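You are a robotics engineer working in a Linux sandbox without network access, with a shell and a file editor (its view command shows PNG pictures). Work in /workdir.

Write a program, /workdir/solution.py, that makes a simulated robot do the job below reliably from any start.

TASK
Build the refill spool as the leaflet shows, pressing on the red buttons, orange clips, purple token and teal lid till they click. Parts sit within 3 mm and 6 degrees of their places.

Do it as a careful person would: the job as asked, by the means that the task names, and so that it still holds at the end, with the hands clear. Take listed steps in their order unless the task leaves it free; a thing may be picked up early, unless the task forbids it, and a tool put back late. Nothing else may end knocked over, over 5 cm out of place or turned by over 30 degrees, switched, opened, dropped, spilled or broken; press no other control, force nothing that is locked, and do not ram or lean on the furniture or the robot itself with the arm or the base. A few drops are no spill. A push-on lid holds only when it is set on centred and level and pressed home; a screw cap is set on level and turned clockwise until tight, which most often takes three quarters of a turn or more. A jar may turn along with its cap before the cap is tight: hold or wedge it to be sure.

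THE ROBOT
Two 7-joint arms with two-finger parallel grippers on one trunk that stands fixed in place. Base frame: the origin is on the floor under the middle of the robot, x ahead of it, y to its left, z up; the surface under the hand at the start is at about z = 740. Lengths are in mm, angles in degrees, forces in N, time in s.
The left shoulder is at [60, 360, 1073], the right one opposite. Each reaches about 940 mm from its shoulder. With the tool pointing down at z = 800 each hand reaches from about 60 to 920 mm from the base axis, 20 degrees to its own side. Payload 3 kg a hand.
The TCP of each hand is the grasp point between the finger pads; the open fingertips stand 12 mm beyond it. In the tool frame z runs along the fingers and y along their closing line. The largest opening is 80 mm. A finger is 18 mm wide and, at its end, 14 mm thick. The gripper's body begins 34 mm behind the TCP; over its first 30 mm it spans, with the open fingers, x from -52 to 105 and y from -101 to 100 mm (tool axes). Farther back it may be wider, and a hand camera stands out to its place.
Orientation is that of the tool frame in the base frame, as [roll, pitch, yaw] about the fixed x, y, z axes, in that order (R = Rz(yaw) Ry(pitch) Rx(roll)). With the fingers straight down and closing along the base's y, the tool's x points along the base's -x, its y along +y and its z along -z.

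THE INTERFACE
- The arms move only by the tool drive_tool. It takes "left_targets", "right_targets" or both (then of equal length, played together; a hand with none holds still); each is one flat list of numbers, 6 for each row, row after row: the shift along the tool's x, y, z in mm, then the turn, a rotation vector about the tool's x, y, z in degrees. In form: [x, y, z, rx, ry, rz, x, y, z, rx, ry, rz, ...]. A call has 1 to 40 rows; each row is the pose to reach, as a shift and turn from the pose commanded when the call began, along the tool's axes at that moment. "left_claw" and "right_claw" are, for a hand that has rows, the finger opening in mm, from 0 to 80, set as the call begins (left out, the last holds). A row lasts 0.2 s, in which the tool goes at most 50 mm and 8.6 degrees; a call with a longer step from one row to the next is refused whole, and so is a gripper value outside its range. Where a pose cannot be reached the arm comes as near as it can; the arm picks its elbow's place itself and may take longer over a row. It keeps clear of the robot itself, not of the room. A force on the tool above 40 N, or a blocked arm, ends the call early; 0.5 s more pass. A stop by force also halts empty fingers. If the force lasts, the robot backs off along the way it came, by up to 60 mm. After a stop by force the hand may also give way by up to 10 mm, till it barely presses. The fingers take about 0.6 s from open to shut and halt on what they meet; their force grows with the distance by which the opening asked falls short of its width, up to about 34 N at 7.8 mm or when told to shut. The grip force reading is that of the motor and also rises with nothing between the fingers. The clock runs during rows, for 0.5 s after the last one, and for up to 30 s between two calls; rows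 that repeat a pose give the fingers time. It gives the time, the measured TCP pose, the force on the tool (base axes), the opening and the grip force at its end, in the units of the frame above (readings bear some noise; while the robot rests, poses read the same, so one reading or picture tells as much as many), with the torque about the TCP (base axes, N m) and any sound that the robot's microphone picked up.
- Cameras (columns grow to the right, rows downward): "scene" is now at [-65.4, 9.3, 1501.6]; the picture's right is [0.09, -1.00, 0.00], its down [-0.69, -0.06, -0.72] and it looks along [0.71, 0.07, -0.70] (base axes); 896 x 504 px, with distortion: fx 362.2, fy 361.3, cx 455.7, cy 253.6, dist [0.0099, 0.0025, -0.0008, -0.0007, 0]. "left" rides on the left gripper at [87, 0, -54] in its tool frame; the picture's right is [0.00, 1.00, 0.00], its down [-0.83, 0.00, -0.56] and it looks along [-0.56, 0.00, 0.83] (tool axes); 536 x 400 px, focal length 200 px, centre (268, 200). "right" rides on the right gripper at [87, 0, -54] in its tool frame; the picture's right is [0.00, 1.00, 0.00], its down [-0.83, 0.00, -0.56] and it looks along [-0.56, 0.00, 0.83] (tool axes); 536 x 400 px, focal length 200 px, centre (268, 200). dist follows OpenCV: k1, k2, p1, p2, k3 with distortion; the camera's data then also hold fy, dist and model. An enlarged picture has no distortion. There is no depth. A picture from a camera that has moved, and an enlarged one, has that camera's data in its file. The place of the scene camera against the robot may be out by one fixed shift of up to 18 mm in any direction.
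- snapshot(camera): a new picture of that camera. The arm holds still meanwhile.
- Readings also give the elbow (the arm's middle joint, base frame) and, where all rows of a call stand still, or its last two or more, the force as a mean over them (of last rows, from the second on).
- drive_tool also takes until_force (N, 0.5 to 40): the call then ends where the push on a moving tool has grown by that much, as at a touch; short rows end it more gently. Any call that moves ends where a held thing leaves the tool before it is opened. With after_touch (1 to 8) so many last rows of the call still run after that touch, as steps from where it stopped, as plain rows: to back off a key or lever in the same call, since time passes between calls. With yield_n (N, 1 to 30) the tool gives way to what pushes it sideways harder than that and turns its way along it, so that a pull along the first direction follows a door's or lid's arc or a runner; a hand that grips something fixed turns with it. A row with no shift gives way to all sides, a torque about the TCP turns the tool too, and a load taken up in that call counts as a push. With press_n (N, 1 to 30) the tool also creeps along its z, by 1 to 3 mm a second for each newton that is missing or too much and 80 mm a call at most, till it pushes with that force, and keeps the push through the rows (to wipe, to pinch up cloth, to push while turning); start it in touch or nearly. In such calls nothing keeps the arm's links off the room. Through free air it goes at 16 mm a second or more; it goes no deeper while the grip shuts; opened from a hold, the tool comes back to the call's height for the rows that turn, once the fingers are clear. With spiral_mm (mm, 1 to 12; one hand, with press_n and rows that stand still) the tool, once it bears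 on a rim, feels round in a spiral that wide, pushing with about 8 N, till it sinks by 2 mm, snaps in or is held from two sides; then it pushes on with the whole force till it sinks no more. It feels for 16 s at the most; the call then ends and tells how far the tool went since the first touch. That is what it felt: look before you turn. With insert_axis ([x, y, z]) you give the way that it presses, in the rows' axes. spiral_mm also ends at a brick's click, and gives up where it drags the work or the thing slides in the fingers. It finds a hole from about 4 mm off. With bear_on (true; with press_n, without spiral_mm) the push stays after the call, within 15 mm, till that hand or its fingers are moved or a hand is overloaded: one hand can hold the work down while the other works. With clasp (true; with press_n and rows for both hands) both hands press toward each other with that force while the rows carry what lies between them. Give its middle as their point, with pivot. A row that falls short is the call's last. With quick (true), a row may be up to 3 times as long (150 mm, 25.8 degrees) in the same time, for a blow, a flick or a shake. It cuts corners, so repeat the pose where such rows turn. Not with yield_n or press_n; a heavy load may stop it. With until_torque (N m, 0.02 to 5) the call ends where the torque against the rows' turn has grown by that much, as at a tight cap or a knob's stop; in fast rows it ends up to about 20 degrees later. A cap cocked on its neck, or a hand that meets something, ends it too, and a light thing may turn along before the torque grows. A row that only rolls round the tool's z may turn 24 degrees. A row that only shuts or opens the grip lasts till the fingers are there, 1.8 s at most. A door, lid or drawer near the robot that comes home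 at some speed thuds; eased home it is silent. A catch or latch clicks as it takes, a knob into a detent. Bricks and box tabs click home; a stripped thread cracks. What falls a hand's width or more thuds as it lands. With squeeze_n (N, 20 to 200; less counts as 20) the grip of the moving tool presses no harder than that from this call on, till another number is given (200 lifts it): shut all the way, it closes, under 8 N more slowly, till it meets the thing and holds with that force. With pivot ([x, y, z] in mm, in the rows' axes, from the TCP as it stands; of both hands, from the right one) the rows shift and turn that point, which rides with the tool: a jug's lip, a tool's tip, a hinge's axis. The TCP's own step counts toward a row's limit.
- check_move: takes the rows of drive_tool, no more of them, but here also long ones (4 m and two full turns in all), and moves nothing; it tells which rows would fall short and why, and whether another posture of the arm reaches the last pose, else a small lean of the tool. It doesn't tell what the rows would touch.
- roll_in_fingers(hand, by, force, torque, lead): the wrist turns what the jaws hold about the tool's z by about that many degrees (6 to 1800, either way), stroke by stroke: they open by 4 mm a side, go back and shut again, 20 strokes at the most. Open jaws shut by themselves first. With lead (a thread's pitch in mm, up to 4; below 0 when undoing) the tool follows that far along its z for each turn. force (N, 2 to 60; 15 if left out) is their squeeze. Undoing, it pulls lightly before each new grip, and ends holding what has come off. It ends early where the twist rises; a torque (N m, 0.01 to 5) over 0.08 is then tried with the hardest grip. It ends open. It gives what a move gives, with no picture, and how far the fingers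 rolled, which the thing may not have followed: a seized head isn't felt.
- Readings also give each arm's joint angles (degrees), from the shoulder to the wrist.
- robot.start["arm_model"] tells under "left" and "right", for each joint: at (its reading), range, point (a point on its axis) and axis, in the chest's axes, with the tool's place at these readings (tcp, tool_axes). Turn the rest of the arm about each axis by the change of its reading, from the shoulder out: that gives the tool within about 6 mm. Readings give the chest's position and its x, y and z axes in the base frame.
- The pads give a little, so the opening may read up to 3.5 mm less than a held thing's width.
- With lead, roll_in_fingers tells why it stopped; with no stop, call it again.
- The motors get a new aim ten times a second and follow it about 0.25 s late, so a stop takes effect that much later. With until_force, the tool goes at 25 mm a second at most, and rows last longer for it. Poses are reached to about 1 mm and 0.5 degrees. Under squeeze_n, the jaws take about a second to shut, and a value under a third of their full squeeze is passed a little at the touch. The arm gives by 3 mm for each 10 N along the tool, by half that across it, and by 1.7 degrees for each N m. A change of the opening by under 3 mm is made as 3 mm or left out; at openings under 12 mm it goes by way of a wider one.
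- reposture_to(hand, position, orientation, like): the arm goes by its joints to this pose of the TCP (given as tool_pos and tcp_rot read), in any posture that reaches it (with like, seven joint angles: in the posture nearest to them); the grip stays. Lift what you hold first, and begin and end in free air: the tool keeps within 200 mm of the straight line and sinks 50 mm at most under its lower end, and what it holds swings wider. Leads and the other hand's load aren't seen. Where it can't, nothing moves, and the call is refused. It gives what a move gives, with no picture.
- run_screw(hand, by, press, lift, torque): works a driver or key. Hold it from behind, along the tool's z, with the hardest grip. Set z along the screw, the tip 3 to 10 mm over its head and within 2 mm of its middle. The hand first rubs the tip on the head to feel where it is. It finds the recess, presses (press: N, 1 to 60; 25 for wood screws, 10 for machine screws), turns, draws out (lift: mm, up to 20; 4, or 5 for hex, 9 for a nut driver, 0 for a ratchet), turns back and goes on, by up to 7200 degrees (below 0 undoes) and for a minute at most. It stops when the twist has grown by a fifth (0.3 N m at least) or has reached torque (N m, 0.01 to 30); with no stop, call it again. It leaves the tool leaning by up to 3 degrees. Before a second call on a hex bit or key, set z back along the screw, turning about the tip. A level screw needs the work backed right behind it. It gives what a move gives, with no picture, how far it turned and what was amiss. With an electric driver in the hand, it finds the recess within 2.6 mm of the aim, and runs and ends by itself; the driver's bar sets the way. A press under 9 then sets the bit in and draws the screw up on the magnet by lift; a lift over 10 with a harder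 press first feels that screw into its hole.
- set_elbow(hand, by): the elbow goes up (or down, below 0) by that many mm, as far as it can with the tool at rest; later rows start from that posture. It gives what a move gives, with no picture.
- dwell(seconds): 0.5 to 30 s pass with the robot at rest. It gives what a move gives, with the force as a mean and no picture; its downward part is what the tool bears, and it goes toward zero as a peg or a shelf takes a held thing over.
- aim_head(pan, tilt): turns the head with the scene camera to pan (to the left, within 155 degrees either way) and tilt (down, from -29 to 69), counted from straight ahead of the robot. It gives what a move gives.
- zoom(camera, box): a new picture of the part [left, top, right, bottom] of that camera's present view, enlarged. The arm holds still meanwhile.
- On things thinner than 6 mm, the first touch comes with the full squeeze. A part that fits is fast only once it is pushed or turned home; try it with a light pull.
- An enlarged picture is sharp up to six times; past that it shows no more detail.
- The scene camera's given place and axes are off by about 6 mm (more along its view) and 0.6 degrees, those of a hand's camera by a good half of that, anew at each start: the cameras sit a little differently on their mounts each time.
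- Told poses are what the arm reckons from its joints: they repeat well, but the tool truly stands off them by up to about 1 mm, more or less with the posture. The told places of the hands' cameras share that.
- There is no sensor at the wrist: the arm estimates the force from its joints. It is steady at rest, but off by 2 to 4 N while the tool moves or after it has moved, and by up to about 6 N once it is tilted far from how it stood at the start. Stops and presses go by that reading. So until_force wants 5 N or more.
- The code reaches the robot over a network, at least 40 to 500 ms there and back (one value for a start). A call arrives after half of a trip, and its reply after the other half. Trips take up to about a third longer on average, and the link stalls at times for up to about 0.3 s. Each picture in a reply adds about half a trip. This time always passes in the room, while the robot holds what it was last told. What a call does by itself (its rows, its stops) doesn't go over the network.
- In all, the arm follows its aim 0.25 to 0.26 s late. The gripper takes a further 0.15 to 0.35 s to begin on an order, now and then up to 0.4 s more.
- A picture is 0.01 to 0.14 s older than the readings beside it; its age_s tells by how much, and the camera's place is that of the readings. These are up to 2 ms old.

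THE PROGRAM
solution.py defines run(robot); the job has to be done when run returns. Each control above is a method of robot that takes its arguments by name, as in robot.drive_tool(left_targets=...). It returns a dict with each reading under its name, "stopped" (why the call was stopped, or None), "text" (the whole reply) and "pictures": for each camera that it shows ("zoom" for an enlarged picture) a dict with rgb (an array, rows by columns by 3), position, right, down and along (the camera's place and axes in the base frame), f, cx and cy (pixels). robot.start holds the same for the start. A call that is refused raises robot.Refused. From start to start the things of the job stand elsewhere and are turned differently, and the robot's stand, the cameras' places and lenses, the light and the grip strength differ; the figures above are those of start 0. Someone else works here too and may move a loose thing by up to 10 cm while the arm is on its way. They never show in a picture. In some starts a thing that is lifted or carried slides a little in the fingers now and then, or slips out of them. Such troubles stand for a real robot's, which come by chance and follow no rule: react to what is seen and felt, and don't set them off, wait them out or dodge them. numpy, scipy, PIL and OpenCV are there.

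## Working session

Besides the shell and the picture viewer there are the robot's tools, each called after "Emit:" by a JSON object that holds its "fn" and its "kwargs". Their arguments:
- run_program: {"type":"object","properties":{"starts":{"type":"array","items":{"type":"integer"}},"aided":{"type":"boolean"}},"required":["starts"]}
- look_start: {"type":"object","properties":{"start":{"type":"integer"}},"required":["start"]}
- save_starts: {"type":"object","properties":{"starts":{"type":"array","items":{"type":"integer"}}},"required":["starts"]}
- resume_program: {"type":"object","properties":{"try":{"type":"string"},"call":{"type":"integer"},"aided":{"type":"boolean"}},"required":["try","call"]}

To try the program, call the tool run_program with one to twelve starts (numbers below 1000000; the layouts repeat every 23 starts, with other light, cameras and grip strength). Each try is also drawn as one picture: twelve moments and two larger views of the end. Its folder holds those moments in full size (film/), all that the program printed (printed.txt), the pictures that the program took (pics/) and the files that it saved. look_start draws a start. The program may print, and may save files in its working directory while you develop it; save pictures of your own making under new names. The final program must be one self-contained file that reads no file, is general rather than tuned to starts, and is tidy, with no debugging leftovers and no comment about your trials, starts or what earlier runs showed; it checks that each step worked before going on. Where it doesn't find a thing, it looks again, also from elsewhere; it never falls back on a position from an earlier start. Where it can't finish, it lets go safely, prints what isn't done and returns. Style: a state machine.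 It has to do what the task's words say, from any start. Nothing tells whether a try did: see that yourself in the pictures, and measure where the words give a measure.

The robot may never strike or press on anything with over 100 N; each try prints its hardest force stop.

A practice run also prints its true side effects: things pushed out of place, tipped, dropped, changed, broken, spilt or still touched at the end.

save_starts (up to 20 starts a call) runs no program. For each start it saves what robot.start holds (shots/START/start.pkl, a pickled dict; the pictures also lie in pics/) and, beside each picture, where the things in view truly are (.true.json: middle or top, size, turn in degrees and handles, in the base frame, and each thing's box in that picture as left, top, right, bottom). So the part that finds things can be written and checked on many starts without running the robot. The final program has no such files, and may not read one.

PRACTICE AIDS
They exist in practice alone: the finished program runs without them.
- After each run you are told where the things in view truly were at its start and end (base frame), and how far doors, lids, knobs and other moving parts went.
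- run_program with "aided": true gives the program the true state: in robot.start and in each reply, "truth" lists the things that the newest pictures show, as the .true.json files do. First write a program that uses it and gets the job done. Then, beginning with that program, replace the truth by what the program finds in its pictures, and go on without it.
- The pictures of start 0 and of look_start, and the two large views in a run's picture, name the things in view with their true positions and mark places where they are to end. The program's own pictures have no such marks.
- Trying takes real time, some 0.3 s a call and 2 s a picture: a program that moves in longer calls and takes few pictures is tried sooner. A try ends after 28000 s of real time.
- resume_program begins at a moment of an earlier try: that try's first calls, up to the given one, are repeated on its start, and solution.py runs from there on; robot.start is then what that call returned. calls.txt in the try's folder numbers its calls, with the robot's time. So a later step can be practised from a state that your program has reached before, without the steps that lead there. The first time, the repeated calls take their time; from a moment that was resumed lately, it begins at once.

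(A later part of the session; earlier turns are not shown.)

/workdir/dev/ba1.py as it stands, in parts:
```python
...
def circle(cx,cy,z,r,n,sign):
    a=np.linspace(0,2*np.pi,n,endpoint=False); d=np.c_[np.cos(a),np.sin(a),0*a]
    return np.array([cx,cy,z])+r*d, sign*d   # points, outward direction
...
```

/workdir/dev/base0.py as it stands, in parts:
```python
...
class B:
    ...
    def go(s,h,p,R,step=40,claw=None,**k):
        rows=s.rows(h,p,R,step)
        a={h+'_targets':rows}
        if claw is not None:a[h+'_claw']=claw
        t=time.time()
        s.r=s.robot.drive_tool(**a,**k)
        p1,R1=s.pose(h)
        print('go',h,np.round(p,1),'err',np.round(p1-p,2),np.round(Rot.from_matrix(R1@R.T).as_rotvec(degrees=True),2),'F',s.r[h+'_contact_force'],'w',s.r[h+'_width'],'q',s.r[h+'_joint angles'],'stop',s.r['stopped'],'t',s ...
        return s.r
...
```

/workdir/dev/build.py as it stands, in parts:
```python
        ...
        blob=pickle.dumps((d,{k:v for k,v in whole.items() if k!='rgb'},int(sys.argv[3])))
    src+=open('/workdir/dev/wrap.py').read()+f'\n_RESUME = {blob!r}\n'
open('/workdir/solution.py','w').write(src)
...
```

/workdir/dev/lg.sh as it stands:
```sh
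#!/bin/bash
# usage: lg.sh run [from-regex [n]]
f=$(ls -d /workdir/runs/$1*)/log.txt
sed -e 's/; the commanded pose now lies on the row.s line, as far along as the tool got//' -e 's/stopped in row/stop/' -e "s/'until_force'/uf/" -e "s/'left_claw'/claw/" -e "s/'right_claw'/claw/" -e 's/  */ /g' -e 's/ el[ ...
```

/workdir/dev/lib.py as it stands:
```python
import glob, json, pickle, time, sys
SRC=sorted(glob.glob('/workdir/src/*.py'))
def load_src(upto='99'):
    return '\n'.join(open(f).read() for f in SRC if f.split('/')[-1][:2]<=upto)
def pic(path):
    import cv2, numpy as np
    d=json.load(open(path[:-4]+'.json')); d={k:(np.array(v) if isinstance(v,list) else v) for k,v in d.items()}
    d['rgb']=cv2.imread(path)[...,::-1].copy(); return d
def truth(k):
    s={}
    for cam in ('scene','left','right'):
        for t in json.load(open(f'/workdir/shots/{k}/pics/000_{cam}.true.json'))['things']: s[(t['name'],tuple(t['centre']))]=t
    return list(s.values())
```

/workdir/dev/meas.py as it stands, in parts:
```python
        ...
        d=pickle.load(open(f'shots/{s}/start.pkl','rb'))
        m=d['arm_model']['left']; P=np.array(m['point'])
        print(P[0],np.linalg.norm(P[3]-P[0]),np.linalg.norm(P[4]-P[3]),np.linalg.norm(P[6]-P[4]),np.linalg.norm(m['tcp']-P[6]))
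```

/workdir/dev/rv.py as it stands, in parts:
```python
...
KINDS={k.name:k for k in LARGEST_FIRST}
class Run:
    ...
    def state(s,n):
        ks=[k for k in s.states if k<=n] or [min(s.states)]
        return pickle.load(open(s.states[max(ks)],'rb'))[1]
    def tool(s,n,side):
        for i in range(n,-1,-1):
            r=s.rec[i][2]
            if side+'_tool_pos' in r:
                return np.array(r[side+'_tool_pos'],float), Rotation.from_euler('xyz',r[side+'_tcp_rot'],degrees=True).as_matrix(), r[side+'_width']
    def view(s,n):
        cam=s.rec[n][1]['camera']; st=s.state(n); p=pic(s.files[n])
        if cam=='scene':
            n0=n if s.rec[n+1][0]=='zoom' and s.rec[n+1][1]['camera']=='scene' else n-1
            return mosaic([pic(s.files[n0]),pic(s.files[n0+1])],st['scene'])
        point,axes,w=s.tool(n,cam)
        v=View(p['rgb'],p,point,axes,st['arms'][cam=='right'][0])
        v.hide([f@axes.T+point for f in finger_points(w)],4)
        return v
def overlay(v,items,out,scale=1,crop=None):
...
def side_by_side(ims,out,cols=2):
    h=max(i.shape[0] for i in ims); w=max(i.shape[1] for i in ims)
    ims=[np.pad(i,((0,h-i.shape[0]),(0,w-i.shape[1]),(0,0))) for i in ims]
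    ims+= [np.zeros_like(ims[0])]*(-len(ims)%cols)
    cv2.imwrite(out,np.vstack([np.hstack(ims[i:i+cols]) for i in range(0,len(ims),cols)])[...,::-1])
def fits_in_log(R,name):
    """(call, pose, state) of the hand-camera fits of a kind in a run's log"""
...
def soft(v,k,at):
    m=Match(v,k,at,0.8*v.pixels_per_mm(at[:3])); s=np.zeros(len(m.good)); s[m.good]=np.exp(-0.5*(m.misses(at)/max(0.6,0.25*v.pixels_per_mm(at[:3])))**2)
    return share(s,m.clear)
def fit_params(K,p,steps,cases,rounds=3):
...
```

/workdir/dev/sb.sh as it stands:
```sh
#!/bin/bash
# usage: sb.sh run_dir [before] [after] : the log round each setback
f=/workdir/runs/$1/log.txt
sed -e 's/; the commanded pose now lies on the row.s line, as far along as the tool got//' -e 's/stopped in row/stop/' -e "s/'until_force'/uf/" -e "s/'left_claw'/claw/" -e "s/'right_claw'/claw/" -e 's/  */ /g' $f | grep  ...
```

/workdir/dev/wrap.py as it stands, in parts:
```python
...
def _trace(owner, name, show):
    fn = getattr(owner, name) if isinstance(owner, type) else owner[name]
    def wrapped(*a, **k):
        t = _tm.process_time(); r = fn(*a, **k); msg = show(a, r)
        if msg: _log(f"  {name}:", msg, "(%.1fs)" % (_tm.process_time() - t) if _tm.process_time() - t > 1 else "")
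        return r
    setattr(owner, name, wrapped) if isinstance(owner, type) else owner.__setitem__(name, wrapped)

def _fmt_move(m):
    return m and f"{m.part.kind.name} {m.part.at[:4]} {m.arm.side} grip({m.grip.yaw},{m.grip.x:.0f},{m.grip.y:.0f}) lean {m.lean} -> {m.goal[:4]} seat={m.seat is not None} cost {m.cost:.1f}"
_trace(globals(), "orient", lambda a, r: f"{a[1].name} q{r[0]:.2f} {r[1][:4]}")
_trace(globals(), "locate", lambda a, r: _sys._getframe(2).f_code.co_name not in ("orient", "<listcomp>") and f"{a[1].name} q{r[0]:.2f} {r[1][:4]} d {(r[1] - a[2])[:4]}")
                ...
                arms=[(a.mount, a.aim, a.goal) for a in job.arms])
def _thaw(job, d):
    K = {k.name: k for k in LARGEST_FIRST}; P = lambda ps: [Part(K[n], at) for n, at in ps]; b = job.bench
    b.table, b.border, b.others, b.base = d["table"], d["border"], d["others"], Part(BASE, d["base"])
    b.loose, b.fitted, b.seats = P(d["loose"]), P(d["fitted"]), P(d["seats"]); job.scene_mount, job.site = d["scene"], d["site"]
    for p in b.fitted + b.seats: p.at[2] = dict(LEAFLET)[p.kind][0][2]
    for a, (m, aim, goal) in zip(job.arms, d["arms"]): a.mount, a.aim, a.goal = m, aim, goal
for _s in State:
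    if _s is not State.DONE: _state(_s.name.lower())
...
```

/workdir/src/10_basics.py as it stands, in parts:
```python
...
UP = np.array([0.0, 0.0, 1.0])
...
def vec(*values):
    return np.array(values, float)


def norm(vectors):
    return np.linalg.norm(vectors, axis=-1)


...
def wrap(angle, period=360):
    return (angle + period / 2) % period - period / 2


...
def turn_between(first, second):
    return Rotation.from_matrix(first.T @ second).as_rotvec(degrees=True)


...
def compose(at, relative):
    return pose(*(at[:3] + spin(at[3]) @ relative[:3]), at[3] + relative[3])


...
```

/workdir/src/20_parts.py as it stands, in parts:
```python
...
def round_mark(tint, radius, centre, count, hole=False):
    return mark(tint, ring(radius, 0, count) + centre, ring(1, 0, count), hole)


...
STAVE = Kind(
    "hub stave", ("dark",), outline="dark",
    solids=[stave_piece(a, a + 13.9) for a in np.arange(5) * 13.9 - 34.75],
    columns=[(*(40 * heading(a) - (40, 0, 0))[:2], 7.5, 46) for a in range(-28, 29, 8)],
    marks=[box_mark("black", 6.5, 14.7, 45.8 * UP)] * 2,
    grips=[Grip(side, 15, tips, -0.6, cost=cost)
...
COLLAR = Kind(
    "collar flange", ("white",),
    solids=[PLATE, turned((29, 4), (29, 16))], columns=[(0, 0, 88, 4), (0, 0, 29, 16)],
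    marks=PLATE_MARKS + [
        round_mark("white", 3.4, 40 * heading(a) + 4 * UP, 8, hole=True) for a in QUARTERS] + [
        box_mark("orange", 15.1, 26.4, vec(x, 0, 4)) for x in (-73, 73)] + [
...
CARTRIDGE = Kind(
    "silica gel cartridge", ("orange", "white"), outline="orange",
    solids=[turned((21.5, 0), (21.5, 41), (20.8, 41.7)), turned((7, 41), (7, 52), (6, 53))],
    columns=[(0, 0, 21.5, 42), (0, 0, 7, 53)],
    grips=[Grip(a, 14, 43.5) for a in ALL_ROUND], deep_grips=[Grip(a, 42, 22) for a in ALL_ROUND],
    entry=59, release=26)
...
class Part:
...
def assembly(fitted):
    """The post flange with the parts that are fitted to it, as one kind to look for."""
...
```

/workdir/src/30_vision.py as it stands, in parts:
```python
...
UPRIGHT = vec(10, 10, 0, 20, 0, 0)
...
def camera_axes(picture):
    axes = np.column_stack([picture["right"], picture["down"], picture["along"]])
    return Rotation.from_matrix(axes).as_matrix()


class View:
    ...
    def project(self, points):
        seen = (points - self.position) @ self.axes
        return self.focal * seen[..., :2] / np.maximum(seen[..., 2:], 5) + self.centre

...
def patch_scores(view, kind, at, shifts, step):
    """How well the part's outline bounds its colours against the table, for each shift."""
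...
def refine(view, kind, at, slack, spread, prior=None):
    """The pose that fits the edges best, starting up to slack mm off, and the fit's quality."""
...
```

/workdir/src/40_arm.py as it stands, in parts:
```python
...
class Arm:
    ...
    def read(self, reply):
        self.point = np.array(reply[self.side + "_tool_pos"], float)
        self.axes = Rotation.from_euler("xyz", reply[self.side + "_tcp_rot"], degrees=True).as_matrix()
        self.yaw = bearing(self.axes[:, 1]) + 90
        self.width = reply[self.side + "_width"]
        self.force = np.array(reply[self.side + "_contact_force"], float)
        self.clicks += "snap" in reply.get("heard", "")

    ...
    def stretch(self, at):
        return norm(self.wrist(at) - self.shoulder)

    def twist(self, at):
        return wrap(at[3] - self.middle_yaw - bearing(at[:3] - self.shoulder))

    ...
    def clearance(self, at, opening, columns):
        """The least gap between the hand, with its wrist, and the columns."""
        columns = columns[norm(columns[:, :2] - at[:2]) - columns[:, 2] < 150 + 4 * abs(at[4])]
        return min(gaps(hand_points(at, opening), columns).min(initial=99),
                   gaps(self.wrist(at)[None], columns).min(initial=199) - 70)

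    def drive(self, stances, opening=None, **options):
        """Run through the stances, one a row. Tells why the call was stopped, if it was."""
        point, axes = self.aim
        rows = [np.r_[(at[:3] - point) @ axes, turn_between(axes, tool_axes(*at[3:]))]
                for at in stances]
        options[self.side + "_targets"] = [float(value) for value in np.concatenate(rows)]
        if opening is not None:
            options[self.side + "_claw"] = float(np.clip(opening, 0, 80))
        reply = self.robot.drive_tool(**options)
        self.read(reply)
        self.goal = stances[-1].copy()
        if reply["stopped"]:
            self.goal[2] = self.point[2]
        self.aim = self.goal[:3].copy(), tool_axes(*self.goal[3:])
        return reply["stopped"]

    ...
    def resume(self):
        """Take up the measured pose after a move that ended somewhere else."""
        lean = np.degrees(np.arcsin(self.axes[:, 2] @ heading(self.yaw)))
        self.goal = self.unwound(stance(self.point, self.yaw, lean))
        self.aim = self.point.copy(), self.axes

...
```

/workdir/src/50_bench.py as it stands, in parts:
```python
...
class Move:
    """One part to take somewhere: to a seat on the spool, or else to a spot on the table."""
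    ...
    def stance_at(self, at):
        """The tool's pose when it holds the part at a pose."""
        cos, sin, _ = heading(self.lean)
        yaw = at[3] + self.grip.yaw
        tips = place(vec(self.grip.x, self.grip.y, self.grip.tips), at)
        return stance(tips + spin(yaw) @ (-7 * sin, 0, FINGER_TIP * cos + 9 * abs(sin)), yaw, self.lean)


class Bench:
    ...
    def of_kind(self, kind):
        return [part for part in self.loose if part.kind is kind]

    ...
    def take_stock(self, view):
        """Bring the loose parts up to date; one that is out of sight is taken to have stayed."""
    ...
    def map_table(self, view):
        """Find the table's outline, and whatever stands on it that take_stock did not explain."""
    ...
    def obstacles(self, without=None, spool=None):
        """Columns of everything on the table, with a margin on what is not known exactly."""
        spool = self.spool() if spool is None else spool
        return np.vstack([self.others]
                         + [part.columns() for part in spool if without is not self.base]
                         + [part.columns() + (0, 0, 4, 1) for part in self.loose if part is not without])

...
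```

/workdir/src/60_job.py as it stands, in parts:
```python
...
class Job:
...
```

```bash
cd /workdir && grep "plan:" runs/019_start10/log.txt | tail -4 | cut -c1-200;  grep "plan:" runs/019_start10/log.txt | cut -c1-190 | sed -n 14,22p; grep take_stock runs/019_start10/log.txt | tail -1 | cut -c1-300; echo; W=200 dev/lg.sh 019_start11 "." 42
```

```text
  plan: State.PICK lock button [635.75 -60.31 740.6    0.  ] right grip(225,0,0) lean 0 -> [671.76  40.6  794.6  -18.77] seat=True cost 4.9 
  plan: State.PICK lock button [601.2  -28.81 740.6    0.  ] left grip(195,0,0) lean 0 -> [743.51  75.75 794.6   11.12] seat=True cost 6.6 
  plan: State.PICK drier sleeve [736.95 526.71 740.6    0.  ] left grip(150,0,0) lean 0 -> [708.06  59.86 754.6   -3.21] seat=True cost 2.3 
  plan: State.GIVE_UP None (18.7s)
  plan: State.PICK hub stave [710.85 420.68 740.6  248.65] left grip(-90,-1,0) lean 0 -> [725.   435.   740.6  248.65] seat=False cost 2.1 
  plan: State.PICK hub stave [725.35 435.51 740.6  245.15] left grip(-90,-1,0) lean 0 -> [710.   420.   740.6  245.15] seat=False cost 2.1 
  plan: State.PICK hub stave [710.73 420.91 740.6  242.29] left grip(-90,-1,0) lean 0 -> [725.   435.   740.6  242.29] seat=False cost 2.0 
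  plan: State.PICK hub stave [725.93 436.55 740.6  239.01] left grip(-90,-1,0) lean 0 -> [710.   420.   740.6  239.01] seat=False cost 2.0 
  plan: State.PICK hub stave [710.64 421.1  740.6  237.13] left grip(-90,-1,0) lean 0 -> [695.   435.   740.6  237.13] seat=False cost 2.0 
  plan: State.PICK hub stave [696.21 435.72 740.6  235.56] left grip(-90,-1,0) lean 0 -> [710.   420.   740.6  235.56] seat=False cost 2.0 
  plan: State.PICK hub stave [710.38 421.24 740.6  233.33] left grip(-90,-1,0) lean 0 -> [725.   435.   740.6  233.33] seat=False cost 2.0 
  plan: State.PICK hub stave [726.3  436.06 740.6  230.93] left grip(-90,-1,0) lean 0 -> [710.   420.   740.6  230.93] seat=False cost 2.0 
  plan: State.PICK hub stave [711.16 420.57 740.6  227.44] left grip(-90,-1,0) lean 0 -> [725.   405.   740.6  227.44] seat=False cost 1.0 
  take_stock: lid(903,-303,-27) toke(717,-314,0) clip(763,-301,121) clip(595,-199,106) cart(827,472,0) 

== measure #0 t0 
 #1 t2 l n8 [ 379.6 550.4 1000.2] yaw-180.0 F [-0.3 0. -0.3] w 80.0 
 #2 t6 r n11 [ 380.7 -550.1 1000.3] yaw-180.0 F [ 0. -0.7 -0.8] w 80.0 
 orient: post flange q0.90 [ 785.88 -139.93 766.79 5.13] 
 orient: post flange q1.00 [746.18 94.61 765.44 -21.23] 
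 orient: collar flange q0.86 [ 785.55 -139.84 767.09 275.14] 
 orient: collar flange q0.50 [746.13 94.6 765.51 -21.24] 
 locate: post flange q1.00 [ 746.18 94.61 765.44 -111.23] d [-28.07 -3.1 25.44 -0. ] 
 locate: collar flange q0.86 [ 785.55 -139.84 767.09 275.14] d [-31.42 5.34 27.09 -0. ] 
 calibrate: [ 29.81 -3.03 -20.31 -0.28 -0.13 0.15] q0.85 [array([ 773.84, 93.96, 740. , -111.34]), array([ 814.07, -141.1 , 740. , 275.08])] 
 orient: refill coil q0.90 [795.08 331.87 740. -5.77] 
 orient: drier sleeve q0.96 [739.36 511.7 740. 0. ] 
 orient: vented lid q0.99 [ 909.17 -322.72 740. -9.51] 
 orient: silica gel cartridge q0.70 [943.8 505.42 740. 0. ] 
 orient: lock button q1.00 [ 632.67 -141.77 740. 0. ] 
 orient: lock button q1.00 [605.51 -8.33 740. 0. ] 
 orient: lock button q1.00 [601.11 74.28 740. 0. ] 
 orient: lock button q1.00 [603.15 134.46 740. 0. ] 
 orient: purple token q1.00 [ 740.11 -288.41 740. 0. ] 
 orient: strand clip q1.00 [ 597.67 -225.35 740. 64.72] 
 orient: strand clip q1.00 [ 685.17 -196.64 740. 67.65] 
 orient: hub stave q0.99 [621.91 253.79 740. 247.6 ] 
 orient: hub stave q0.94 [605.5 312.73 740. 275.76] 
 orient: hub stave q1.00 [657.73 360.79 740. 266.34] 
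 orient: hub stave q0.98 [730.7 444.16 740. 271.3 ] 
 #5 t18 r n14 {claw: 0.0} [680.1 -60.8 911. ] yaw179.8 F [0.4 0. 0.4] w 0.0 
 #6 t20 r n4 [680.1 -59.5 781.2] yaw179.8 F [ 1.1 -0.2 -0.7] w 0.0 
 #7 t24 r n28 {uf: 8} [679.8 -60. 752.3] yaw179.8 F [ 1.2 -1.2 -1.3] w 0.0 stop 19 (right hand): FORCE
 #8 t26 r n13 {uf: 8} [679.8 -60. 752.2] yaw179.8 F [ 0.8 -1.1 -1. ] w 0.0 stop 3 (right hand): FORCE
 #9 t27 r n2 [679.2 -60.3 782.5] yaw179.8 F [ 0.3 -1.3 -2. ] w 0.0 
 #10 t29 r n4 {claw: 80.0} [679.4 -59.9 902. ] yaw-179.8 F [ 0. -1.5 -1.9] w 80.0 
 #11 t30 r n2 [679.7 -60. 909.5] yaw-179.8 F [ 0.5 -1.1 -0.9] w 80.0 
 #12 t34 r n14 [ 380.9 -550.2 999.5] yaw-179.8 F [ 0.1 -0.7 -0.8] w 80.0 
 feel_table: 740.20 
 #13 t38 l n14 [706.3 118.8 920.1] yaw159.6 F [ 1.8 0.3 -0.1] w 80.0 
 locate: post flange q1.00 [ 762.44 94.41 739.26 -112.23] d [-11.4 0.45 -0.94 -0.9 ] 
 #15 t42 l n11 [737.7 65. 870.9] yaw-130.3 F [ 1.7 2.1 -1.1] w 80.0 
 locate: post flange q1.00 [ 760.35 90.6 738.98 -112.25] d [-2.09 -3.81 -1.22 -0.01] 
 #17 t45 l n11 [737.3 99. 870.1] yaw159.4 F [ 0.1 0.3 -0.8] w 80.0 
 #18 t46 l n2 [737.7 99.1 850.1] yaw159.6 F [ 0.6 2.4 -0.1] w 80.0 
 locate: post flange q0.99 [ 762.63 94.24 739.06 -112.22] d [ 2.27 3.64 -1.14 0.02] 
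 #20 t48 l n2 [737.4 99. 870.2] yaw159.6 F [1.8 1.7 1. ] w 80.0 
```

```bash
cd /workdir && W=170 dev/sb.sh 019_start11 7 0 | head -9; W=170 dev/sb.sh 019_start2 5 0; W=170 dev/sb.sh 019_start3 6 0 | head -7; W=150 dev/lg.sh 019_start3 "collar flange has been" 200 | grep -A14 "== pick" | head -50 | grep -v "#" ; grep "take_stock" runs/019_start3/log.txt | grep -o "flan([^)]*)" | uniq
```

```text
 #25 t60 r n13 [ 745.2 -162.3 921. ] yaw-163.7 F [ 0.5 -1. -0.5] w 80.0 el1272 
 locate: collar flange q0.92 [ 796.02 -141.49 752.04 274.63] d [-18.04 -0.4 11.84 -0.45] 
 #27 t64 r n11 [ 793.3 -179.1 869.4] yaw-94.1 F [ 0.5 -0.2 -0.7] w 80.0 el1204 
 locate: collar flange q0.82 [ 797.81 -149.26 752.48 274.71] d [ 1.79 -7.77 12.28 0.07] 
 #29 t68 r n11 [ 774.6 -155.6 869.7] yaw-163.9 F [ 0.2 -1.1 -0.7] w 80.0 el1223 
 #30 t69 r n2 [ 774.4 -155.7 849.9] yaw-163.8 F [-0.4 -0.3 -1.4] w 80.0 el1214 
 locate: collar flange q0.16 [ 805.7 -145.94 739.58 274.49] d [ 7.89 3.32 -0.62 -0.22] 
 SETBACK the collar flange is not where it was seen
--
 route: lift [ 51. 64. 69. 69. 69. 81. 97. 107. 107.] len 119 of 119 
 #302 t440 l n3 [589.6 74.9 806.2] yaw134.9 F [ 0.5 0. -1.2] w 13.6 el1294 
 #303 t442 l n6 [708.2 82.9 863.7] yaw117.1 F [-0.1 0.9 0.3] w 13.6 el1253 
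 refine: lock button q0.73 [ -1.41 0.41 -14.87 -134.9 0. 0.65] d [-0.48 0.08 -0.33 0. 0. 0.66] 
 locate: spool q0.33 [725.37 44.43 740.4 -63.23] d [-1.17 -2.11 0. -0.1 ] 
 SETBACK the spool is not where it was seen
 #177 t318 r n16 [671.8 10.3 910.2] yaw-149.1 F [-0.9 -0.4 -0.8] w 80.0 el1265 
 locate: spool q0.65 [725.36 45.25 740.4 -56.25] d [ 0.39 -0.01 0. 0.86] 
 #179 t320 r n6 {claw: 74.0} [ 817.7 -143.5 909.5] yaw-132.6 F [-0.3 0.2 -0.9] w 74.0 el1201 
 locate: collar flange q0.97 [ 819.68 -142.3 740.4 272.89] d [ 0.64 -0.74 0. 0.41] 
 #181 t322 r n4 [ 819.2 -143.3 782.4] yaw-132.2 F [ 0.2 -0.5 -0.8] w 74.0 el1132 
 refine: collar flange q0.29 [ 820.12 -141.32 740.4 272.07 0. 0. ] d [ 0.45 0.98 0. -0.81 0. 0. ] 
 SETBACK the collar flange has been moved
 locate: spool q0.70 [724.58 45.01 740.4 -56.14] d [-0.78 -0.24 0. 0.1 ] 
 locate: collar flange q0.98 [ 819.04 -142.47 740.4 272.92] d [-0.1 -0.84 0. 0.44] 
 refine: collar flange q0.86 [ 819.67 -141.51 740.4 272.94 0. 0. ] d [0.63 0.96 0. 0.02 0. 0. ] 
 refine: collar flange q0.89 [ -2.29 0.64 -18.9 45.04 0. 0.02] d [-0.94 0.64 0. 0.01 0. 0.02] 
 route: lift [39. 63. 77. 77. 77. 77. 77. 77. 77.] len 209 of 209 
--
 locate: spool q0.65 [723.75 47.61 740.4 -57.46] d [-0.83 2.6 0. -1.31] 
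 locate: collar flange q0.98 [ 819.34 -143.8 740.4 268.56] d [ 0.16 -0.75 0. 0.49] 
 refine: collar flange q0.85 [ 819.61 -143.24 740.4 268.57 0. 0. ] d [0.27 0.56 0. 0.01 0. 0. ] 
 refine: collar flange q0.89 [ -1.84 0.67 -18.8 45.09 0. -0.08] d [-0.77 0.67 -0. -0.06 0. -0.08] 
 route: lift [38. 63. 77. 77. 77. 77. 77. 77. 77.] len 214 of 214 
--
 locate: lock button q1.00 [ 678.49 -163.93 740.4 0. ] d [0.07 0.68 0. 0. ] 
 refine: lock button q1.00 [ 678. -163.92 740.4 0. 0. 0. ] d [-0.49 0.01 0. 0. 0. 0. ] 
 refine: lock button q0.77 [ -0.35 0.63 -14.72 -225. 0. -0.72] d [ 0.05 0.63 -0.22 0. 0. -0.72] 
 route: lift [ 15. 15. 17. 41. 65. 69. 79. 103. 107.] len 191 of 191 
 refine: lock button q0.75 [ -0.74 0.61 -14.72 -225. 0. -0.43] d [-0.39 -0.02 -0.01 0. 0. 0.29] 
 locate: spool q0.87 [724.25 47.95 740.4 -57.66] d [ 0.08 0.19 0. -0.02] 
--
flan(842,-145,273)
flan(819,-142,272)
flan(819,-141,272)
flan(819,-142,272)
flan(819,-141,272)
flan(819,-142,272)
flan(819,-143,268)
```

```bash
cd /workdir && python3 - <<'E'
exec(open('/workdir/dev/rv.py').read())
ims=[]
def fitted(R,n):
    st=R.state(n); return [Part(KINDS[a],b) for a,b in st['fitted']]
R=Run('019_start11'); n,at,d,_=fits_in_log(R,'collar')[2]; ims.append(overlay(R.view(n),[(COLLAR,at)],None))
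R=Run('019_start2'); n,at,d,_=[f for f in fits_in_log(R,'spool') if f[0]>303][0]; ims.append(overlay(R.view(n),[(assembly(fitted(R,n)),at)],None))
R=Run('019_start3'); n,at,d,_=[f for f in fits_in_log(R,'collar') if f[0]>181][0]; ims.append(overlay(R.view(n),[(COLLAR,at)],None))
F=[f for f in fits_in_log(R,'spool') if f[0]>165][:5]
for n,at,d,s in F: print(n,at,d,s)
for n,at,d,s in (F[0],F[2],F[3]): ims.append(overlay(R.view(n),[(assembly(fitted(R,n)),at)],None))
side_by_side([cv2.resize(i,(640,478),interpolation=cv2.INTER_AREA) for i in ims],'/workdir/pics/a.png',3)
E
W=130 dev/lg.sh 019_start3 "^== fit .*flange" 14
```

```text
172 [724.97  45.27 740.4  -57.1    0.     0.  ] [-0.11  0.07  0.   -0.04  0.    0.  ] check
178 [725.36  45.25 740.4  -56.25   0.     0.  ] [ 0.39 -0.01  0.    0.86  0.    0.  ] pick
190 [724.58  45.01 740.4  -56.14   0.     0.  ] [-0.78 -0.24  0.    0.1   0.    0.  ] pick
260 [723.75  47.61 740.4  -57.46   0.     0.  ] [-0.83  2.6   0.   -1.31  0.    0.  ] pick
278 [724.17  47.76 740.4  -57.64   0.     0.  ] [ 0.43  0.15  0.   -0.19  0.    0.  ] check
== fit #197 t346 collar flange
 route: lift [39. 63. 77. 77. 77. 77. 77. 77. 77.] len 209 of 209 
 #198 t348 r n3 [ 817.5 -143.1 798.1] yaw-132.1 F [ 1.4 1. -2.9] w 57.2 
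 #199 t350 r n9 [724.5 43.8 836.1] yaw-101.4 F [ 0.1 -0.7 -1. ] w 57.2 
 #200 t352 r n2 [724.2 43.4 831.8] yaw-101.0 F [ 0.3 -0.3 -0.8] w 57.2 
 refine: collar flange q0.89 [ -2.18 0.49 -21.21 42.98 0. -0.08] d [ 0.11 -0.15 -2.32 -2.07 0. -0.11] 
 #202 t353 r n2 [724.2 43.4 831.4] yaw-101.0 F [ 0.2 -0.3 -0.9] w 57.2 
 #203 t354 r n2 [724.2 43.5 827.8] yaw-101.0 F [ 0.2 -0.6 -0.2] w 57.2 
 #204 t357 r n10 {uf: 10} [724.9 41.7 819.9] yaw-100.7 F [-0.6 -2.6 1.4] w 57.2 stop 8 (right hand): FORCE
 #205 t358 r n6 {uf: 10} [724.9 41.7 819.9] yaw-100.7 F [-0.4 -2.7 1.6] w 57.0 stop 5 (right hand): FORCE
 #206 t360 r n2 [724.4 43.6 823.8] yaw-101.2 F [ 1.4 -1.6 -3. ] w 57.0 
 #207 t361 r n2 [725.6 43.7 827.9] yaw-101.2 F [ 0.9 -0.1 -2.5] w 57.0 
 #208 t363 r n10 {uf: 10} [725.4 43.5 821.7] yaw-101.2 F [0.1 0.2 0. ] w 57.0 stop 7 (right hand): FORCE
 #209 t364 r n7 {uf: 10} [724.9 43.6 821.4] yaw-101.1 F [0.5 0.1 0. ] w 57.0 stop 5 (right hand): FORCE
```

View /workdir/pics/a.png

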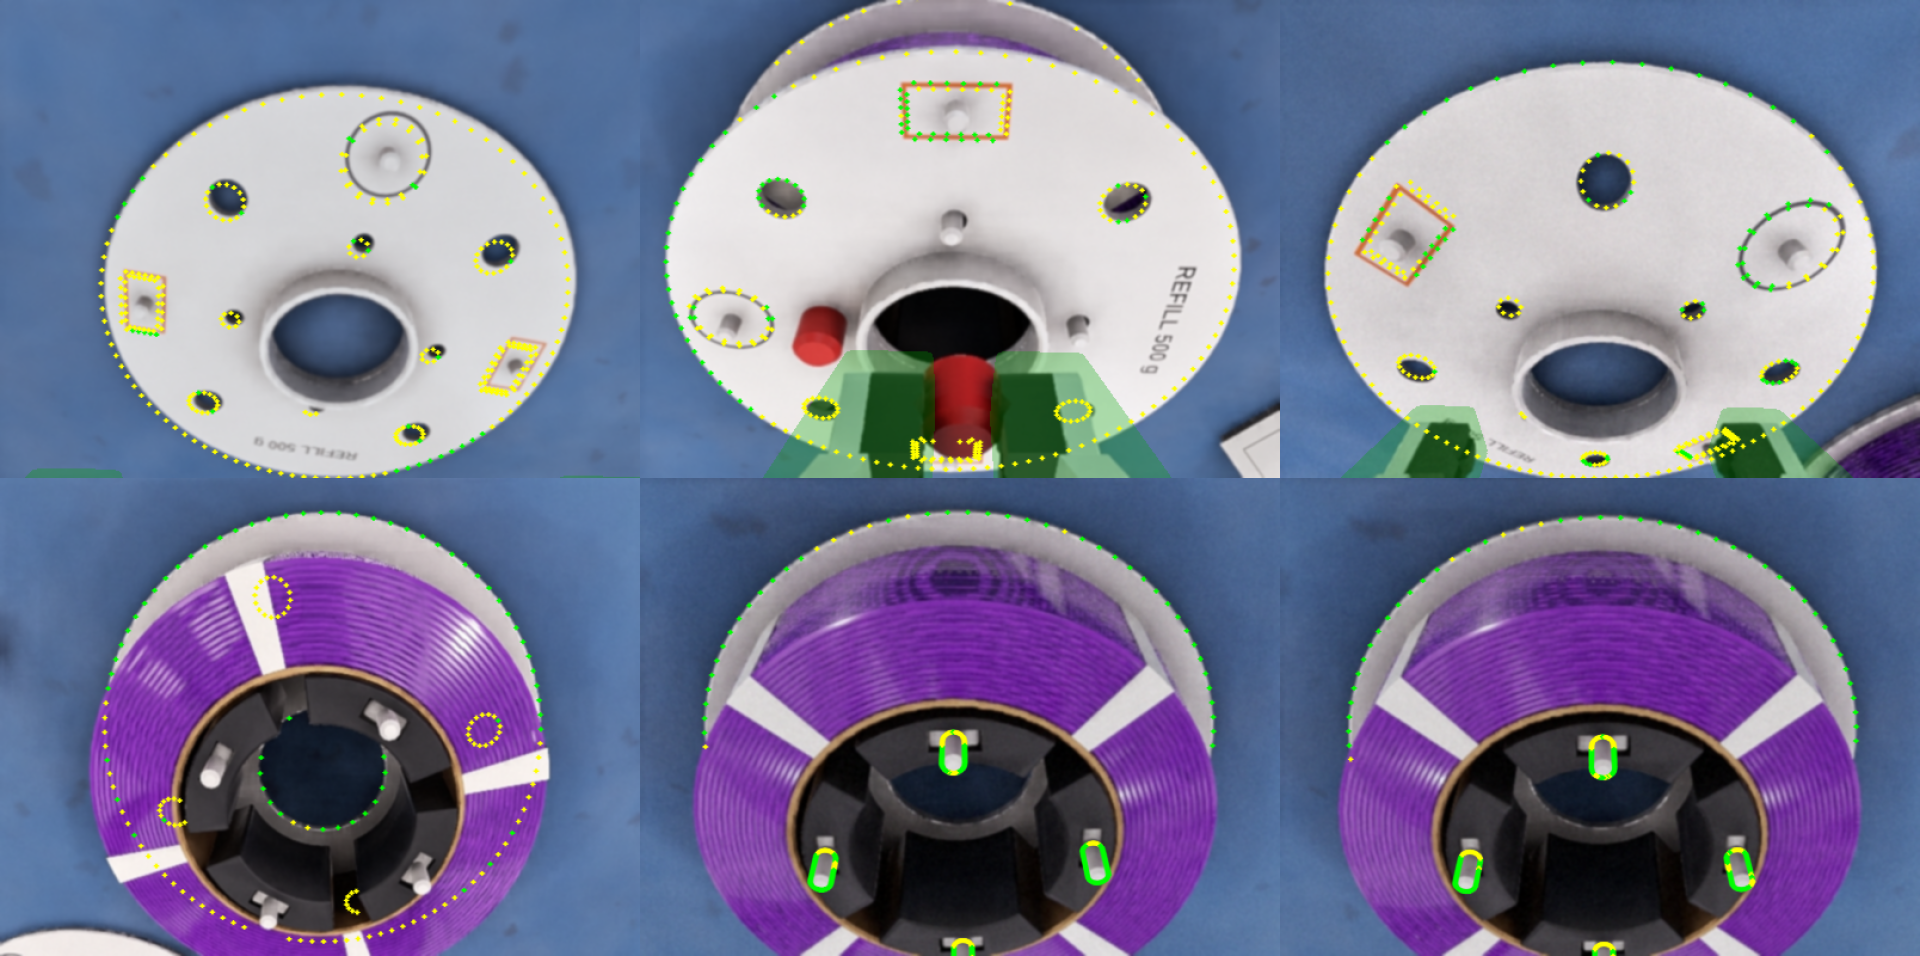

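```bash
cd /workdir && python3 - <<'E'
exec(open('/workdir/dev/rv.py').read())
for name in ('019_start2','019_start3','019_start11'):
    R=Run(name); D={'left':[],'right':[]}
    for n,(c,k,r) in enumerate(R.rec):
        if c=='zoom' and k['camera']!='scene':
            p=r['pictures']['zoom']; pt,ax,w=R.tool(n-1,k['camera']); D[k['camera']].append(np.r_[n,(np.array(p['position'])-pt)@ax,turn_between(ax,camera_axes(p))])
    print(name,list(r.keys()) if c=='zoom' else '', list(p.keys()))
    for s,d in D.items():
        d=np.array(d); m=np.median(d[:,1:],0); e=norm(d[:,1:4]-m[:3]); print(s,m,'err pct',np.percentile(e,[50,90,100]),'worst',d[np.argsort(-e)[:3],0],'rot',abs(d[:,4:]-m[3:]).max(0))
print([r for c,k,r in R.rec if c=='zoom'][5])
E
```

```text
019_start2 ['stopped', 'text', '3.91 times; it has an f, cx and cy of its own', 'pictures'] ['position', 'right', 'down', 'along', 'f', 'cx', 'cy', 'age_s']
left [ 86.1    0.41 -53.45 -26.81 -26.8   87.11] err pct [0.51 1.09 1.68] worst [305. 147.  16.] rot [0.15 0.12 0.06]
right [ 86.52   0.68 -53.8  -26.82 -26.84  87.11] err pct [0.46 0.81 1.69] worst [ 34. 446. 199.] rot [0.19 0.08 0.14]
019_start3 ['stopped', 'text', '4.14 times; it has an f, cx and cy of its own', 'pictures'] ['position', 'right', 'down', 'along', 'f', 'cx', 'cy', 'age_s']
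left [ 87.3    0.59 -53.35 -26.79 -26.85  87.05] err pct [0.63 1.63 2.3 ] worst [458. 108. 105.] rot [0.57 0.24 0.52]
right [ 87.43  -0.17 -53.99 -26.75 -26.78  87.06] err pct [0.57 1.37 2.26] worst [478.  32. 182.] rot [0.22 0.18 0.21]
019_start11 ['stopped', 'text', '3.97 times; it has an f, cx and cy of its own', 'pictures'] ['position', 'right', 'down', 'along', 'f', 'cx', 'cy', 'age_s']
left [ 85.97  -0.14 -53.45 -26.8  -26.79  87.06] err pct [0.6  1.01 1.62] worst [278. 313.  49.] rot [0.13 0.19 0.22]
right [ 86.8    0.79 -53.9  -26.82 -26.81  87.06] err pct [0.57 1.27 1.96] worst [422. 424. 427.] rot [0.15 0.1  0.15]
{'stopped': None, 'text': '2.31 times; it has an f, cx and cy of its own', '2.31 times; it has an f, cx and cy of its own': '', 'pictures': {'zoom': {'position': array([764.3, 218.7, 923.5]), 'right': array([ 1.  , -0.01,  0.  ]), 'down': array([-0.01, -0.83,  0.56]), 'along': array([-0.  , -0.56, -0.83]), 'f': 461.7, 'cx': 268.0, 'cy': 252.0, 'age_s': 0.112}}}
```

```bash
cd /workdir && cat > dev/st.py <<'E'
# load a job from a state file:  job=load(run,call)
exec(open('/workdir/dev/rv.py').read()); exec(open('/workdir/src/60_job.py').read())
_w=open('/workdir/dev/wrap.py').read(); exec(_w[_w.index('def _thaw'):_w.index('for _s in State')]); exec(_w[_w.index('def _fmt_move'):_w.index('_trace(globals(), "orient"')])
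class _R: pass
def load(run,call,name=None):
    R=Run(run); r=_R(); r.start=R.rec[0][2]; job=Job(r); _thaw(job,R.state(call)); return job
E
grep -n "^== pick" runs/019_start10/log.txt | sed -n '8,9p'; python3 - <<'E'
exec(open('/workdir/dev/st.py').read())
job=load('019_start10',9999); b=job.bench
R=Run('019_start10'); v=R.view(max(n for n in R.files)); b.take_stock(v); b.map_table(v)
print(np.unique(b.others[:,3]), b.others[b.others[:,3]<1100])
p=b.of_kind(CARTRIDGE)[0]; a=job.arms[0]; ob=b.obstacles(without=p)
for g in CARTRIDGE.grips[::4]:
    m=Move(p,a,g,0,p.at); s=m.stance_at(p.at); print(g.yaw,a.stretch(s),a.twist(s),a.clearance(s,30,ob))
o=b.others; print(o[np.argsort(norm(o[:,:2]-p.at[:2]))[:5]])
k=[k for k in sorted(R.states) if k>150][0]
job=load('019_start10',k); b=job.bench; a=job.arms[0]
print([(p.kind.name,p.at[:4]) for p in b.loose if p.at[1]>200],[s.at for s in b.seats if s.kind is STAVE],b.base.at)
p=b.of_kind(STAVE)[0]; ob=b.obstacles(without=p)
for g in STAVE.grips:
  for lean in (0,6,-6):
    m=Move(p,a,g,lean,p.at); s=m.stance_at(p.at); e=m.stance_at(compose(b.base.at,b.seats[0].at)); print(g.yaw,g.tips,lean,'%.0f %.0f %.1f'%(a.stretch(s),a.twist(s),a.clearance(s,31,ob)),'| %.0f %.0f %.1f'%(a.stretch(e),a.twist(e),a.clearance(e,25,ob)))
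E
```

```text
338:== pick #176 t280 hub stave
367:== pick #193 t302 hub staveTraceback (most recent call last):
  File "<stdin>", line 3, in <module>
  File "<string>", line 29, in view
IndexError: list index out of range
```

```bash
cd /workdir && sed -i 's/n0=n if s.rec\[n+1\]/n0=n if n+1<len(s.rec) and s.rec[n+1]/' dev/rv.py && python3 - <<'E'
exec(open('/workdir/dev/st.py').read())
job=load('019_start10',9999); b=job.bench
R=Run('019_start10'); v=R.view(max(n for n in R.files)); b.take_stock(v); b.map_table(v)
print(np.unique(b.others[:,3]), b.others[b.others[:,3]<1100])
p=b.of_kind(CARTRIDGE)[0]; a=job.arms[0]; ob=b.obstacles(without=p)
for g in CARTRIDGE.grips[::4]:
    m=Move(p,a,g,0,p.at); s=m.stance_at(p.at); print(g.yaw,a.stretch(s),a.twist(s),a.clearance(s,30,ob))
o=b.others; print(o[np.argsort(norm(o[:,:2]-p.at[:2]))[:5]])
job=load('019_start10',176); b=job.bench; a=job.arms[0]
print([(p.kind.name,p.at[:4]) for p in b.loose if p.at[1]>200],[s.at for s in b.seats if s.kind is STAVE],b.base.at)
p=b.of_kind(STAVE)[0]; ob=b.obstacles(without=p)
for g in STAVE.grips:
  for lean in (0,6,-6):
    m=Move(p,a,g,lean,p.at); s=m.stance_at(p.at); e=m.stance_at(compose(b.base.at,b.seats[0].at)); print(g.yaw,g.tips,lean,'%.0f %.0f %.1f'%(a.stretch(s),a.twist(s),a.clearance(s,31,ob)),'| %.0f %.0f %.1f'%(a.stretch(e),a.twist(e),a.clearance(e,25,ob)))
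E
```

```text
[1140.6] []
0 690.4940025631053 -143.2738392411207 -72.9190749136555
60 690.4940025631053 -83.27383924112071 -72.9190749136555
120 690.4940025631053 -23.273839241120697 -72.9190749136555
180 690.4940025631053 36.7261607588793 -72.9190749136555
240 690.4940025631053 96.7261607588793 -72.9190749136555
300 690.4940025631053 156.7261607588793 -72.9190749136555
[[ 828.   468.     8.  1140.6]
 [ 828.   480.     8.  1140.6]
 [ 816.   468.     8.  1140.6]
 [ 840.   468.     8.  1140.6]
 [ 816.   480.     8.  1140.6]]
[('refill coil', array([847.38, 347.91, 740.6 ,   0.68])), ('drier sleeve', array([736.63, 526.53, 740.6 ,   0.  ])), ('silica gel cartridge', array([826.85, 471.5 , 740.6 ,   0.  ])), ('hub stave', array([710.24, 420.68, 740.6 , 262.09]))] [array([ 0., 40.,  4., 90.,  0.,  0.])] [710.66  59.96 740.6  -61.82   0.     0.  ]
-90 24 0 572 32 7.0 | 658 -174 4.9
-90 24 6 593 32 5.6 | 643 -175 4.9
-90 24 -6 553 32 5.6 | 675 -174 4.9
-90 33 0 571 32 16.0 | 657 -174 4.9
-90 33 6 592 32 14.6 | 642 -175 4.9
-90 33 -6 551 32 14.6 | 674 -174 4.9
90 24 0 572 -148 7.0 | 658 6 4.9
90 24 6 553 -148 5.6 | 675 6 4.9
90 24 -6 593 -148 5.6 | 643 5 4.9
90 33 0 571 -148 16.0 | 657 6 4.9
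90 33 6 551 -148 14.6 | 674 6 4.9
90 33 -6 592 -148 14.6 | 642 5 4.9
```

```bash
cd /workdir && python3 - <<'E'
exec(open('/workdir/dev/st.py').read())
job=load('019_start10',9999); b=job.bench
R=Run('019_start10'); v=R.view(max(n for n in R.files)); p=b.of_kind(CARTRIDGE)[0]
print(refine(v,CARTRIDGE,p.at,4,UPRIGHT), patch_scores(v,CARTRIDGE,p.at,np.zeros((1,3)),3))
b.take_stock(v); b.map_table(v)
im=overlay(v,[],None)
for c in b.others: cv2.circle(im,tuple(int(x) for x in v.project(vec(c[0],c[1],740))),2,(0,255,0),-1)
cv2.imwrite('pics/a.png',im[:,:1100,::-1])
print([j['range'] for j in R.rec[0][2]['arm_model']['left']['joints']] if 'joints' in R.rec[0][2]['arm_model']['left'] else R.rec[0][2]['arm_model']['left'])
for name in ('019_start10','019_start2','019_start8'):
  R=Run(name)
  for a in job.arms:
    D=[]
    for c,k,r in R.rec:
        if c=='drive_tool' and a.side+'_targets' in k:
            a.read(r); a.resume(); D.append((a.twist(a.goal),r[a.side+'_joint angles'][6],r[a.side+'_elbow'][2]))
    D=np.array(D); e=D[:,0]+D[:,1]; print(a.side,'twist',D[:,0].min(),D[:,0].max(),'q7',D[:,1].min(),D[:,1].max(),'err',np.percentile(e,[0,5,50,95,100]),'elbow min',D[:,2].min())
E
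```

```text
(np.float64(0.0), array([826.88, 471.52, 740.6 ,   0.  ,   0.  ,   0.  ])) [0.]
{'at': [5.07, 8.28, 5.5, 116.54, -0.96, 55.21, 11.08], 'range': [[-164.0, 164.0], [-99.0, 99.0], [-164.0, 164.0], [6.0, 174.0], [-164.0, 164.0], [-33.0, 179.0], [-209.0, 119.0]], 'point': [[60.0, 360.0, 0.0], [60.0, 360.0, 0.0], [105.3, 356.0, 312.7], [185.6, 340.9, 300.9], [541.6, 272.7, 149.6], [541.6, 272.7, 149.6], [627.9, 255.8, 42.6]], 'axis': [[0.0, 0.0, -1.0], [0.0884, 0.9961, 0.0], [-0.1435, 0.0127, -0.9896], [0.1825, 0.9831, -0.0138], [-0.806, 0.1576, 0.5705], [0.1919, 0.9814, -0.0001], [-0.0001, 0.0001, 1.0]], 'slides': [False, False, False, False, False, False, False], 'tcp': [627.9, 255.8, -57.4], 'tool_axes': [[-1.0, -0.0002, -0.0001], [-0.0002, 1.0, -0.0001], [0.0001, -0.0001, -1.0]]}
left twist -83.75330300470966 143.4315210810974 q7 -115.1 69.0 err [-198.77  -69.39  -24.39  115.22  212.43] elbow min 1112.9
right twist -117.59061276666804 28.20747873667466 q7 -68.9 65.7 err [-54.11 -53.28 -47.83 -31.21 -26.  ] elbow min 1149.1
left twist -103.55098909936379 117.83630770360571 q7 -132.5 73.7 err [-236.05 -191.65   -0.56  166.82  187.84] elbow min 1127.9
right twist -118.18875274508267 45.84410433954994 q7 -96.0 69.2 err [-62.8  -57.1  -45.6  -36.28 -26.77] elbow min 1110.9
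left twist -108.36864799486969 118.32717505805658 q7 -159.5 68.8 err [-267.79 -236.63  -26.26  152.56  187.13] elbow min 1095.9
right twist -117.00512186307363 46.39239033608018 q7 -93.5 66.6 err [-56.92 -54.33 -46.34 -34.77 -27.26] elbow min 1134.0
```

View /workdir/pics/a.png

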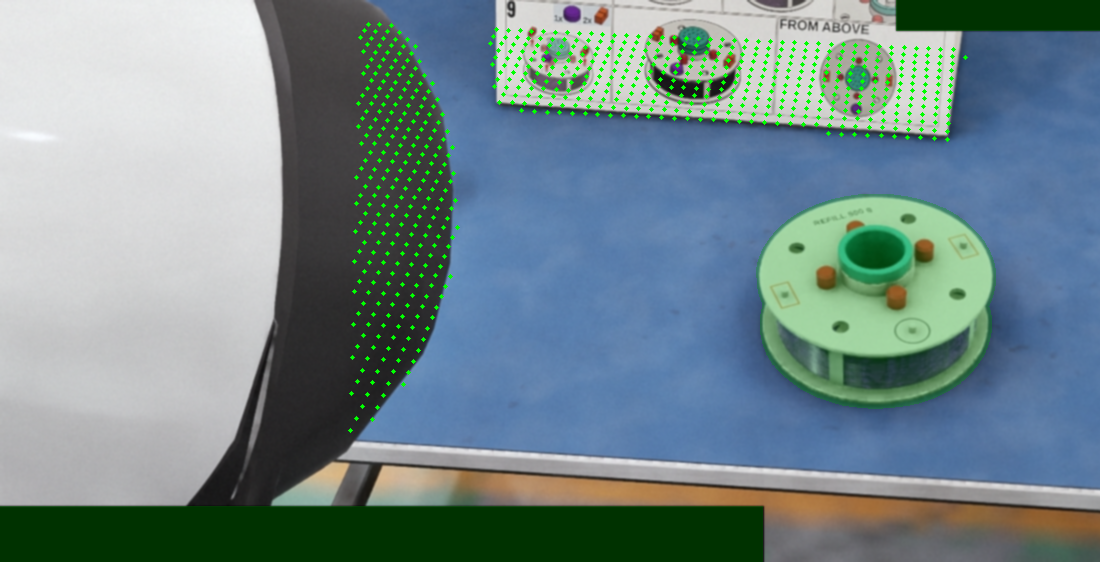

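```bash
cd /workdir && python3 - <<'E'
exec(open('/workdir/dev/st.py').read())
np.set_printoptions(precision=0,suppress=True,linewidth=220)
job=load('019_start10',9999)
for name in ('019_start10','019_start2','019_start8','019_start9'):
  R=Run(name)
  for a in job.arms:
    D=[];E=[]
    for c,k,r in R.rec:
        if c=='drive_tool' and a.side+'_targets' in k:
            a.read(r); a.resume(); D.append((a.twist(a.goal),r[a.side+'_joint angles'][6],r[a.side+'_elbow'][2]))
            if norm(a.point-a.rest[:3])<10: E.append(np.r_[r[a.side+'_elbow'],r[a.side+'_joint angles']])
    D=np.array(D); E=np.array(E); e=D[:,1]+45-D[:,0]*(1 if a.side=='left' else -1); print(name,a.side,'q7 err',np.percentile(e,[0,5,50,95,100]),'first',E[0],'elbow y',E[:,1])
E
```

```text
019_start10 left q7 err [-37. -27.  12.  39.  43.] first [ -13.  365. 1391.  -15.  -26.  -16.  156.   -9.   50.  -24.] elbow y [365. 340. 350. 369. 358. 379. 307. 306. 304. 304. 301. 302. 299. 298. 295. 293. 292. 291. 284. 284. 283. 280. 275. 273. 271. 265. 258. 252. 245. 235. 223. 222. 222. 218. 215. 219. 204. 204. 177. 174. 158. 199.]
019_start10 right q7 err [-9. -8. -3. 14. 19.] first [ -27. -388. 1387.   -5.  -28.  -26.  156.  -16.   51.  -19.] elbow y [-388. -428. -428. -399. -410.]
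019_start2 left q7 err [-12.   0.   6.  20.  23.] first [ -18.  373. 1390.  -11.  -27.  -20.  156.  -12.   50.  -22.] elbow y [373. 343. 345. 352. 345. 270. 294. 358. 361. 361. 349. 340. 364. 385.]
019_start2 right q7 err [-18. -12.  -1.   9.  18.] first [ -19. -374. 1390.  -11.  -27.  -21.  156.  -12.   50.  -22.] elbow y [-374. -372. -405. -380. -391. -378. -396. -423. -423. -407.]
019_start8 left q7 err [-19. -11.   5.  12.  23.] first [ -22.  380. 1388.   -9.  -28.  -23.  156.  -13.   51.  -21.] elbow y [380. 342. 342. 344. 356. 352. 383. 449. 369. 340. 346. 347. 370. 370. 388.]
019_start8 right q7 err [-12.  -9.  -1.  10.  18.] first [ -23. -383. 1388.   -7.  -28.  -24.  156.  -14.   51.  -20.] elbow y [-383. -382. -421. -393. -401. -378. -389. -416. -401. -393.]
019_start9 left q7 err [-13.   2.   8.  21.  28.] first [ -15.  366. 1391.  -14.  -27.  -17.  156.  -10.   50.  -23.] elbow y [366. 319. 337. 317. 338. 267. 355. 326. 347. 341. 332. 359. 350. 365. 362.]
019_start9 right q7 err [-16. -11.  -3.  11.  21.] first [ -20. -375. 1389.  -11.  -27.  -21.  156.  -12.   50.  -22.] elbow y [-375. -402. -387. -406. -413. -426. -438.]
```

```bash
cd /workdir && python3 - <<'E'
exec(open('/workdir/dev/rv.py').read())
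import dataclasses
cases=[]
for name in ('019_start2','019_start3','019_start6','019_start8','019_start9'):
    R=Run(name)
    for n,at,d,st in fits_in_log(R,'silica'):
        if st=='pick' and at[2]>0 and R.rec[n-1][1].get('left_claw') is None: cases.append((R.view(n),at,vec(3,3,1,0,0,0)))
print(len(cases))
def K(z1,z2,r,rc,zc,rk,zk):
    return dataclasses.replace(CARTRIDGE,outline=None,marks=[round_mark("orange",r,z1*UP,64),round_mark("orange",r,z2*UP,64,hole=True),round_mark("white",rc,zc*UP,32)],columns=[(0,0,r-.2,zc),(0,0,7,53)])
best=max(((np.mean([soft(v,K(a,b,21.5,21,41.7,6,53),refine(v,K(a,b,21.5,21,41.7,6,53),at,1,sp)[1]) for v,at,sp in cases[:6]]),a,b) for a in (2,3,4,5) for b in (34,35,36,37,38)))
print(best)
p=fit_params(K,[best[1],best[2],21.5,21,41.7,6,53],[.5,.5,.3,.4,.5,0,0],cases[:10])
k=K(*p); ims=[]
for v,at,sp in cases[:6]:
    q,b=refine(v,k,at,2,sp); print(q,b-at); ims.append(cv2.resize(overlay(v,[(k,b)],None),(480,358),interpolation=cv2.INTER_AREA))
side_by_side(ims[:4],'pics/a.png',4)
E
```

```text
13
(np.float64(0.5956363915551175), 5, 36)
start 0.6186067868452534
0.7018811458137348 [ 4.5 36.  20.9 21.4 41.2  6.  53. ]
0.8048497160565763 [ 4.75 35.75 21.2  21.4  40.7   6.   53.  ]
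0.8166250071758107 [ 4.62 35.75 21.27 21.4  40.58  6.   53.  ]
0.9 [-0.56  0.52  1.04  0.    0.    0.  ]
0.8977272727272727 [0.01 0.02 0.48 0.   0.   0.  ]
0.9204545454545454 [-0.08 -0.02  0.36  0.    0.    0.  ]
0.9111111111111111 [-0.37  0.61  0.48  0.    0.    0.  ]
0.6818181818181818 [0.15 0.04 1.06 0.   0.   0.  ]
0.7230769230769231 [0.03 0.01 0.55 0.   0.   0.  ]
```

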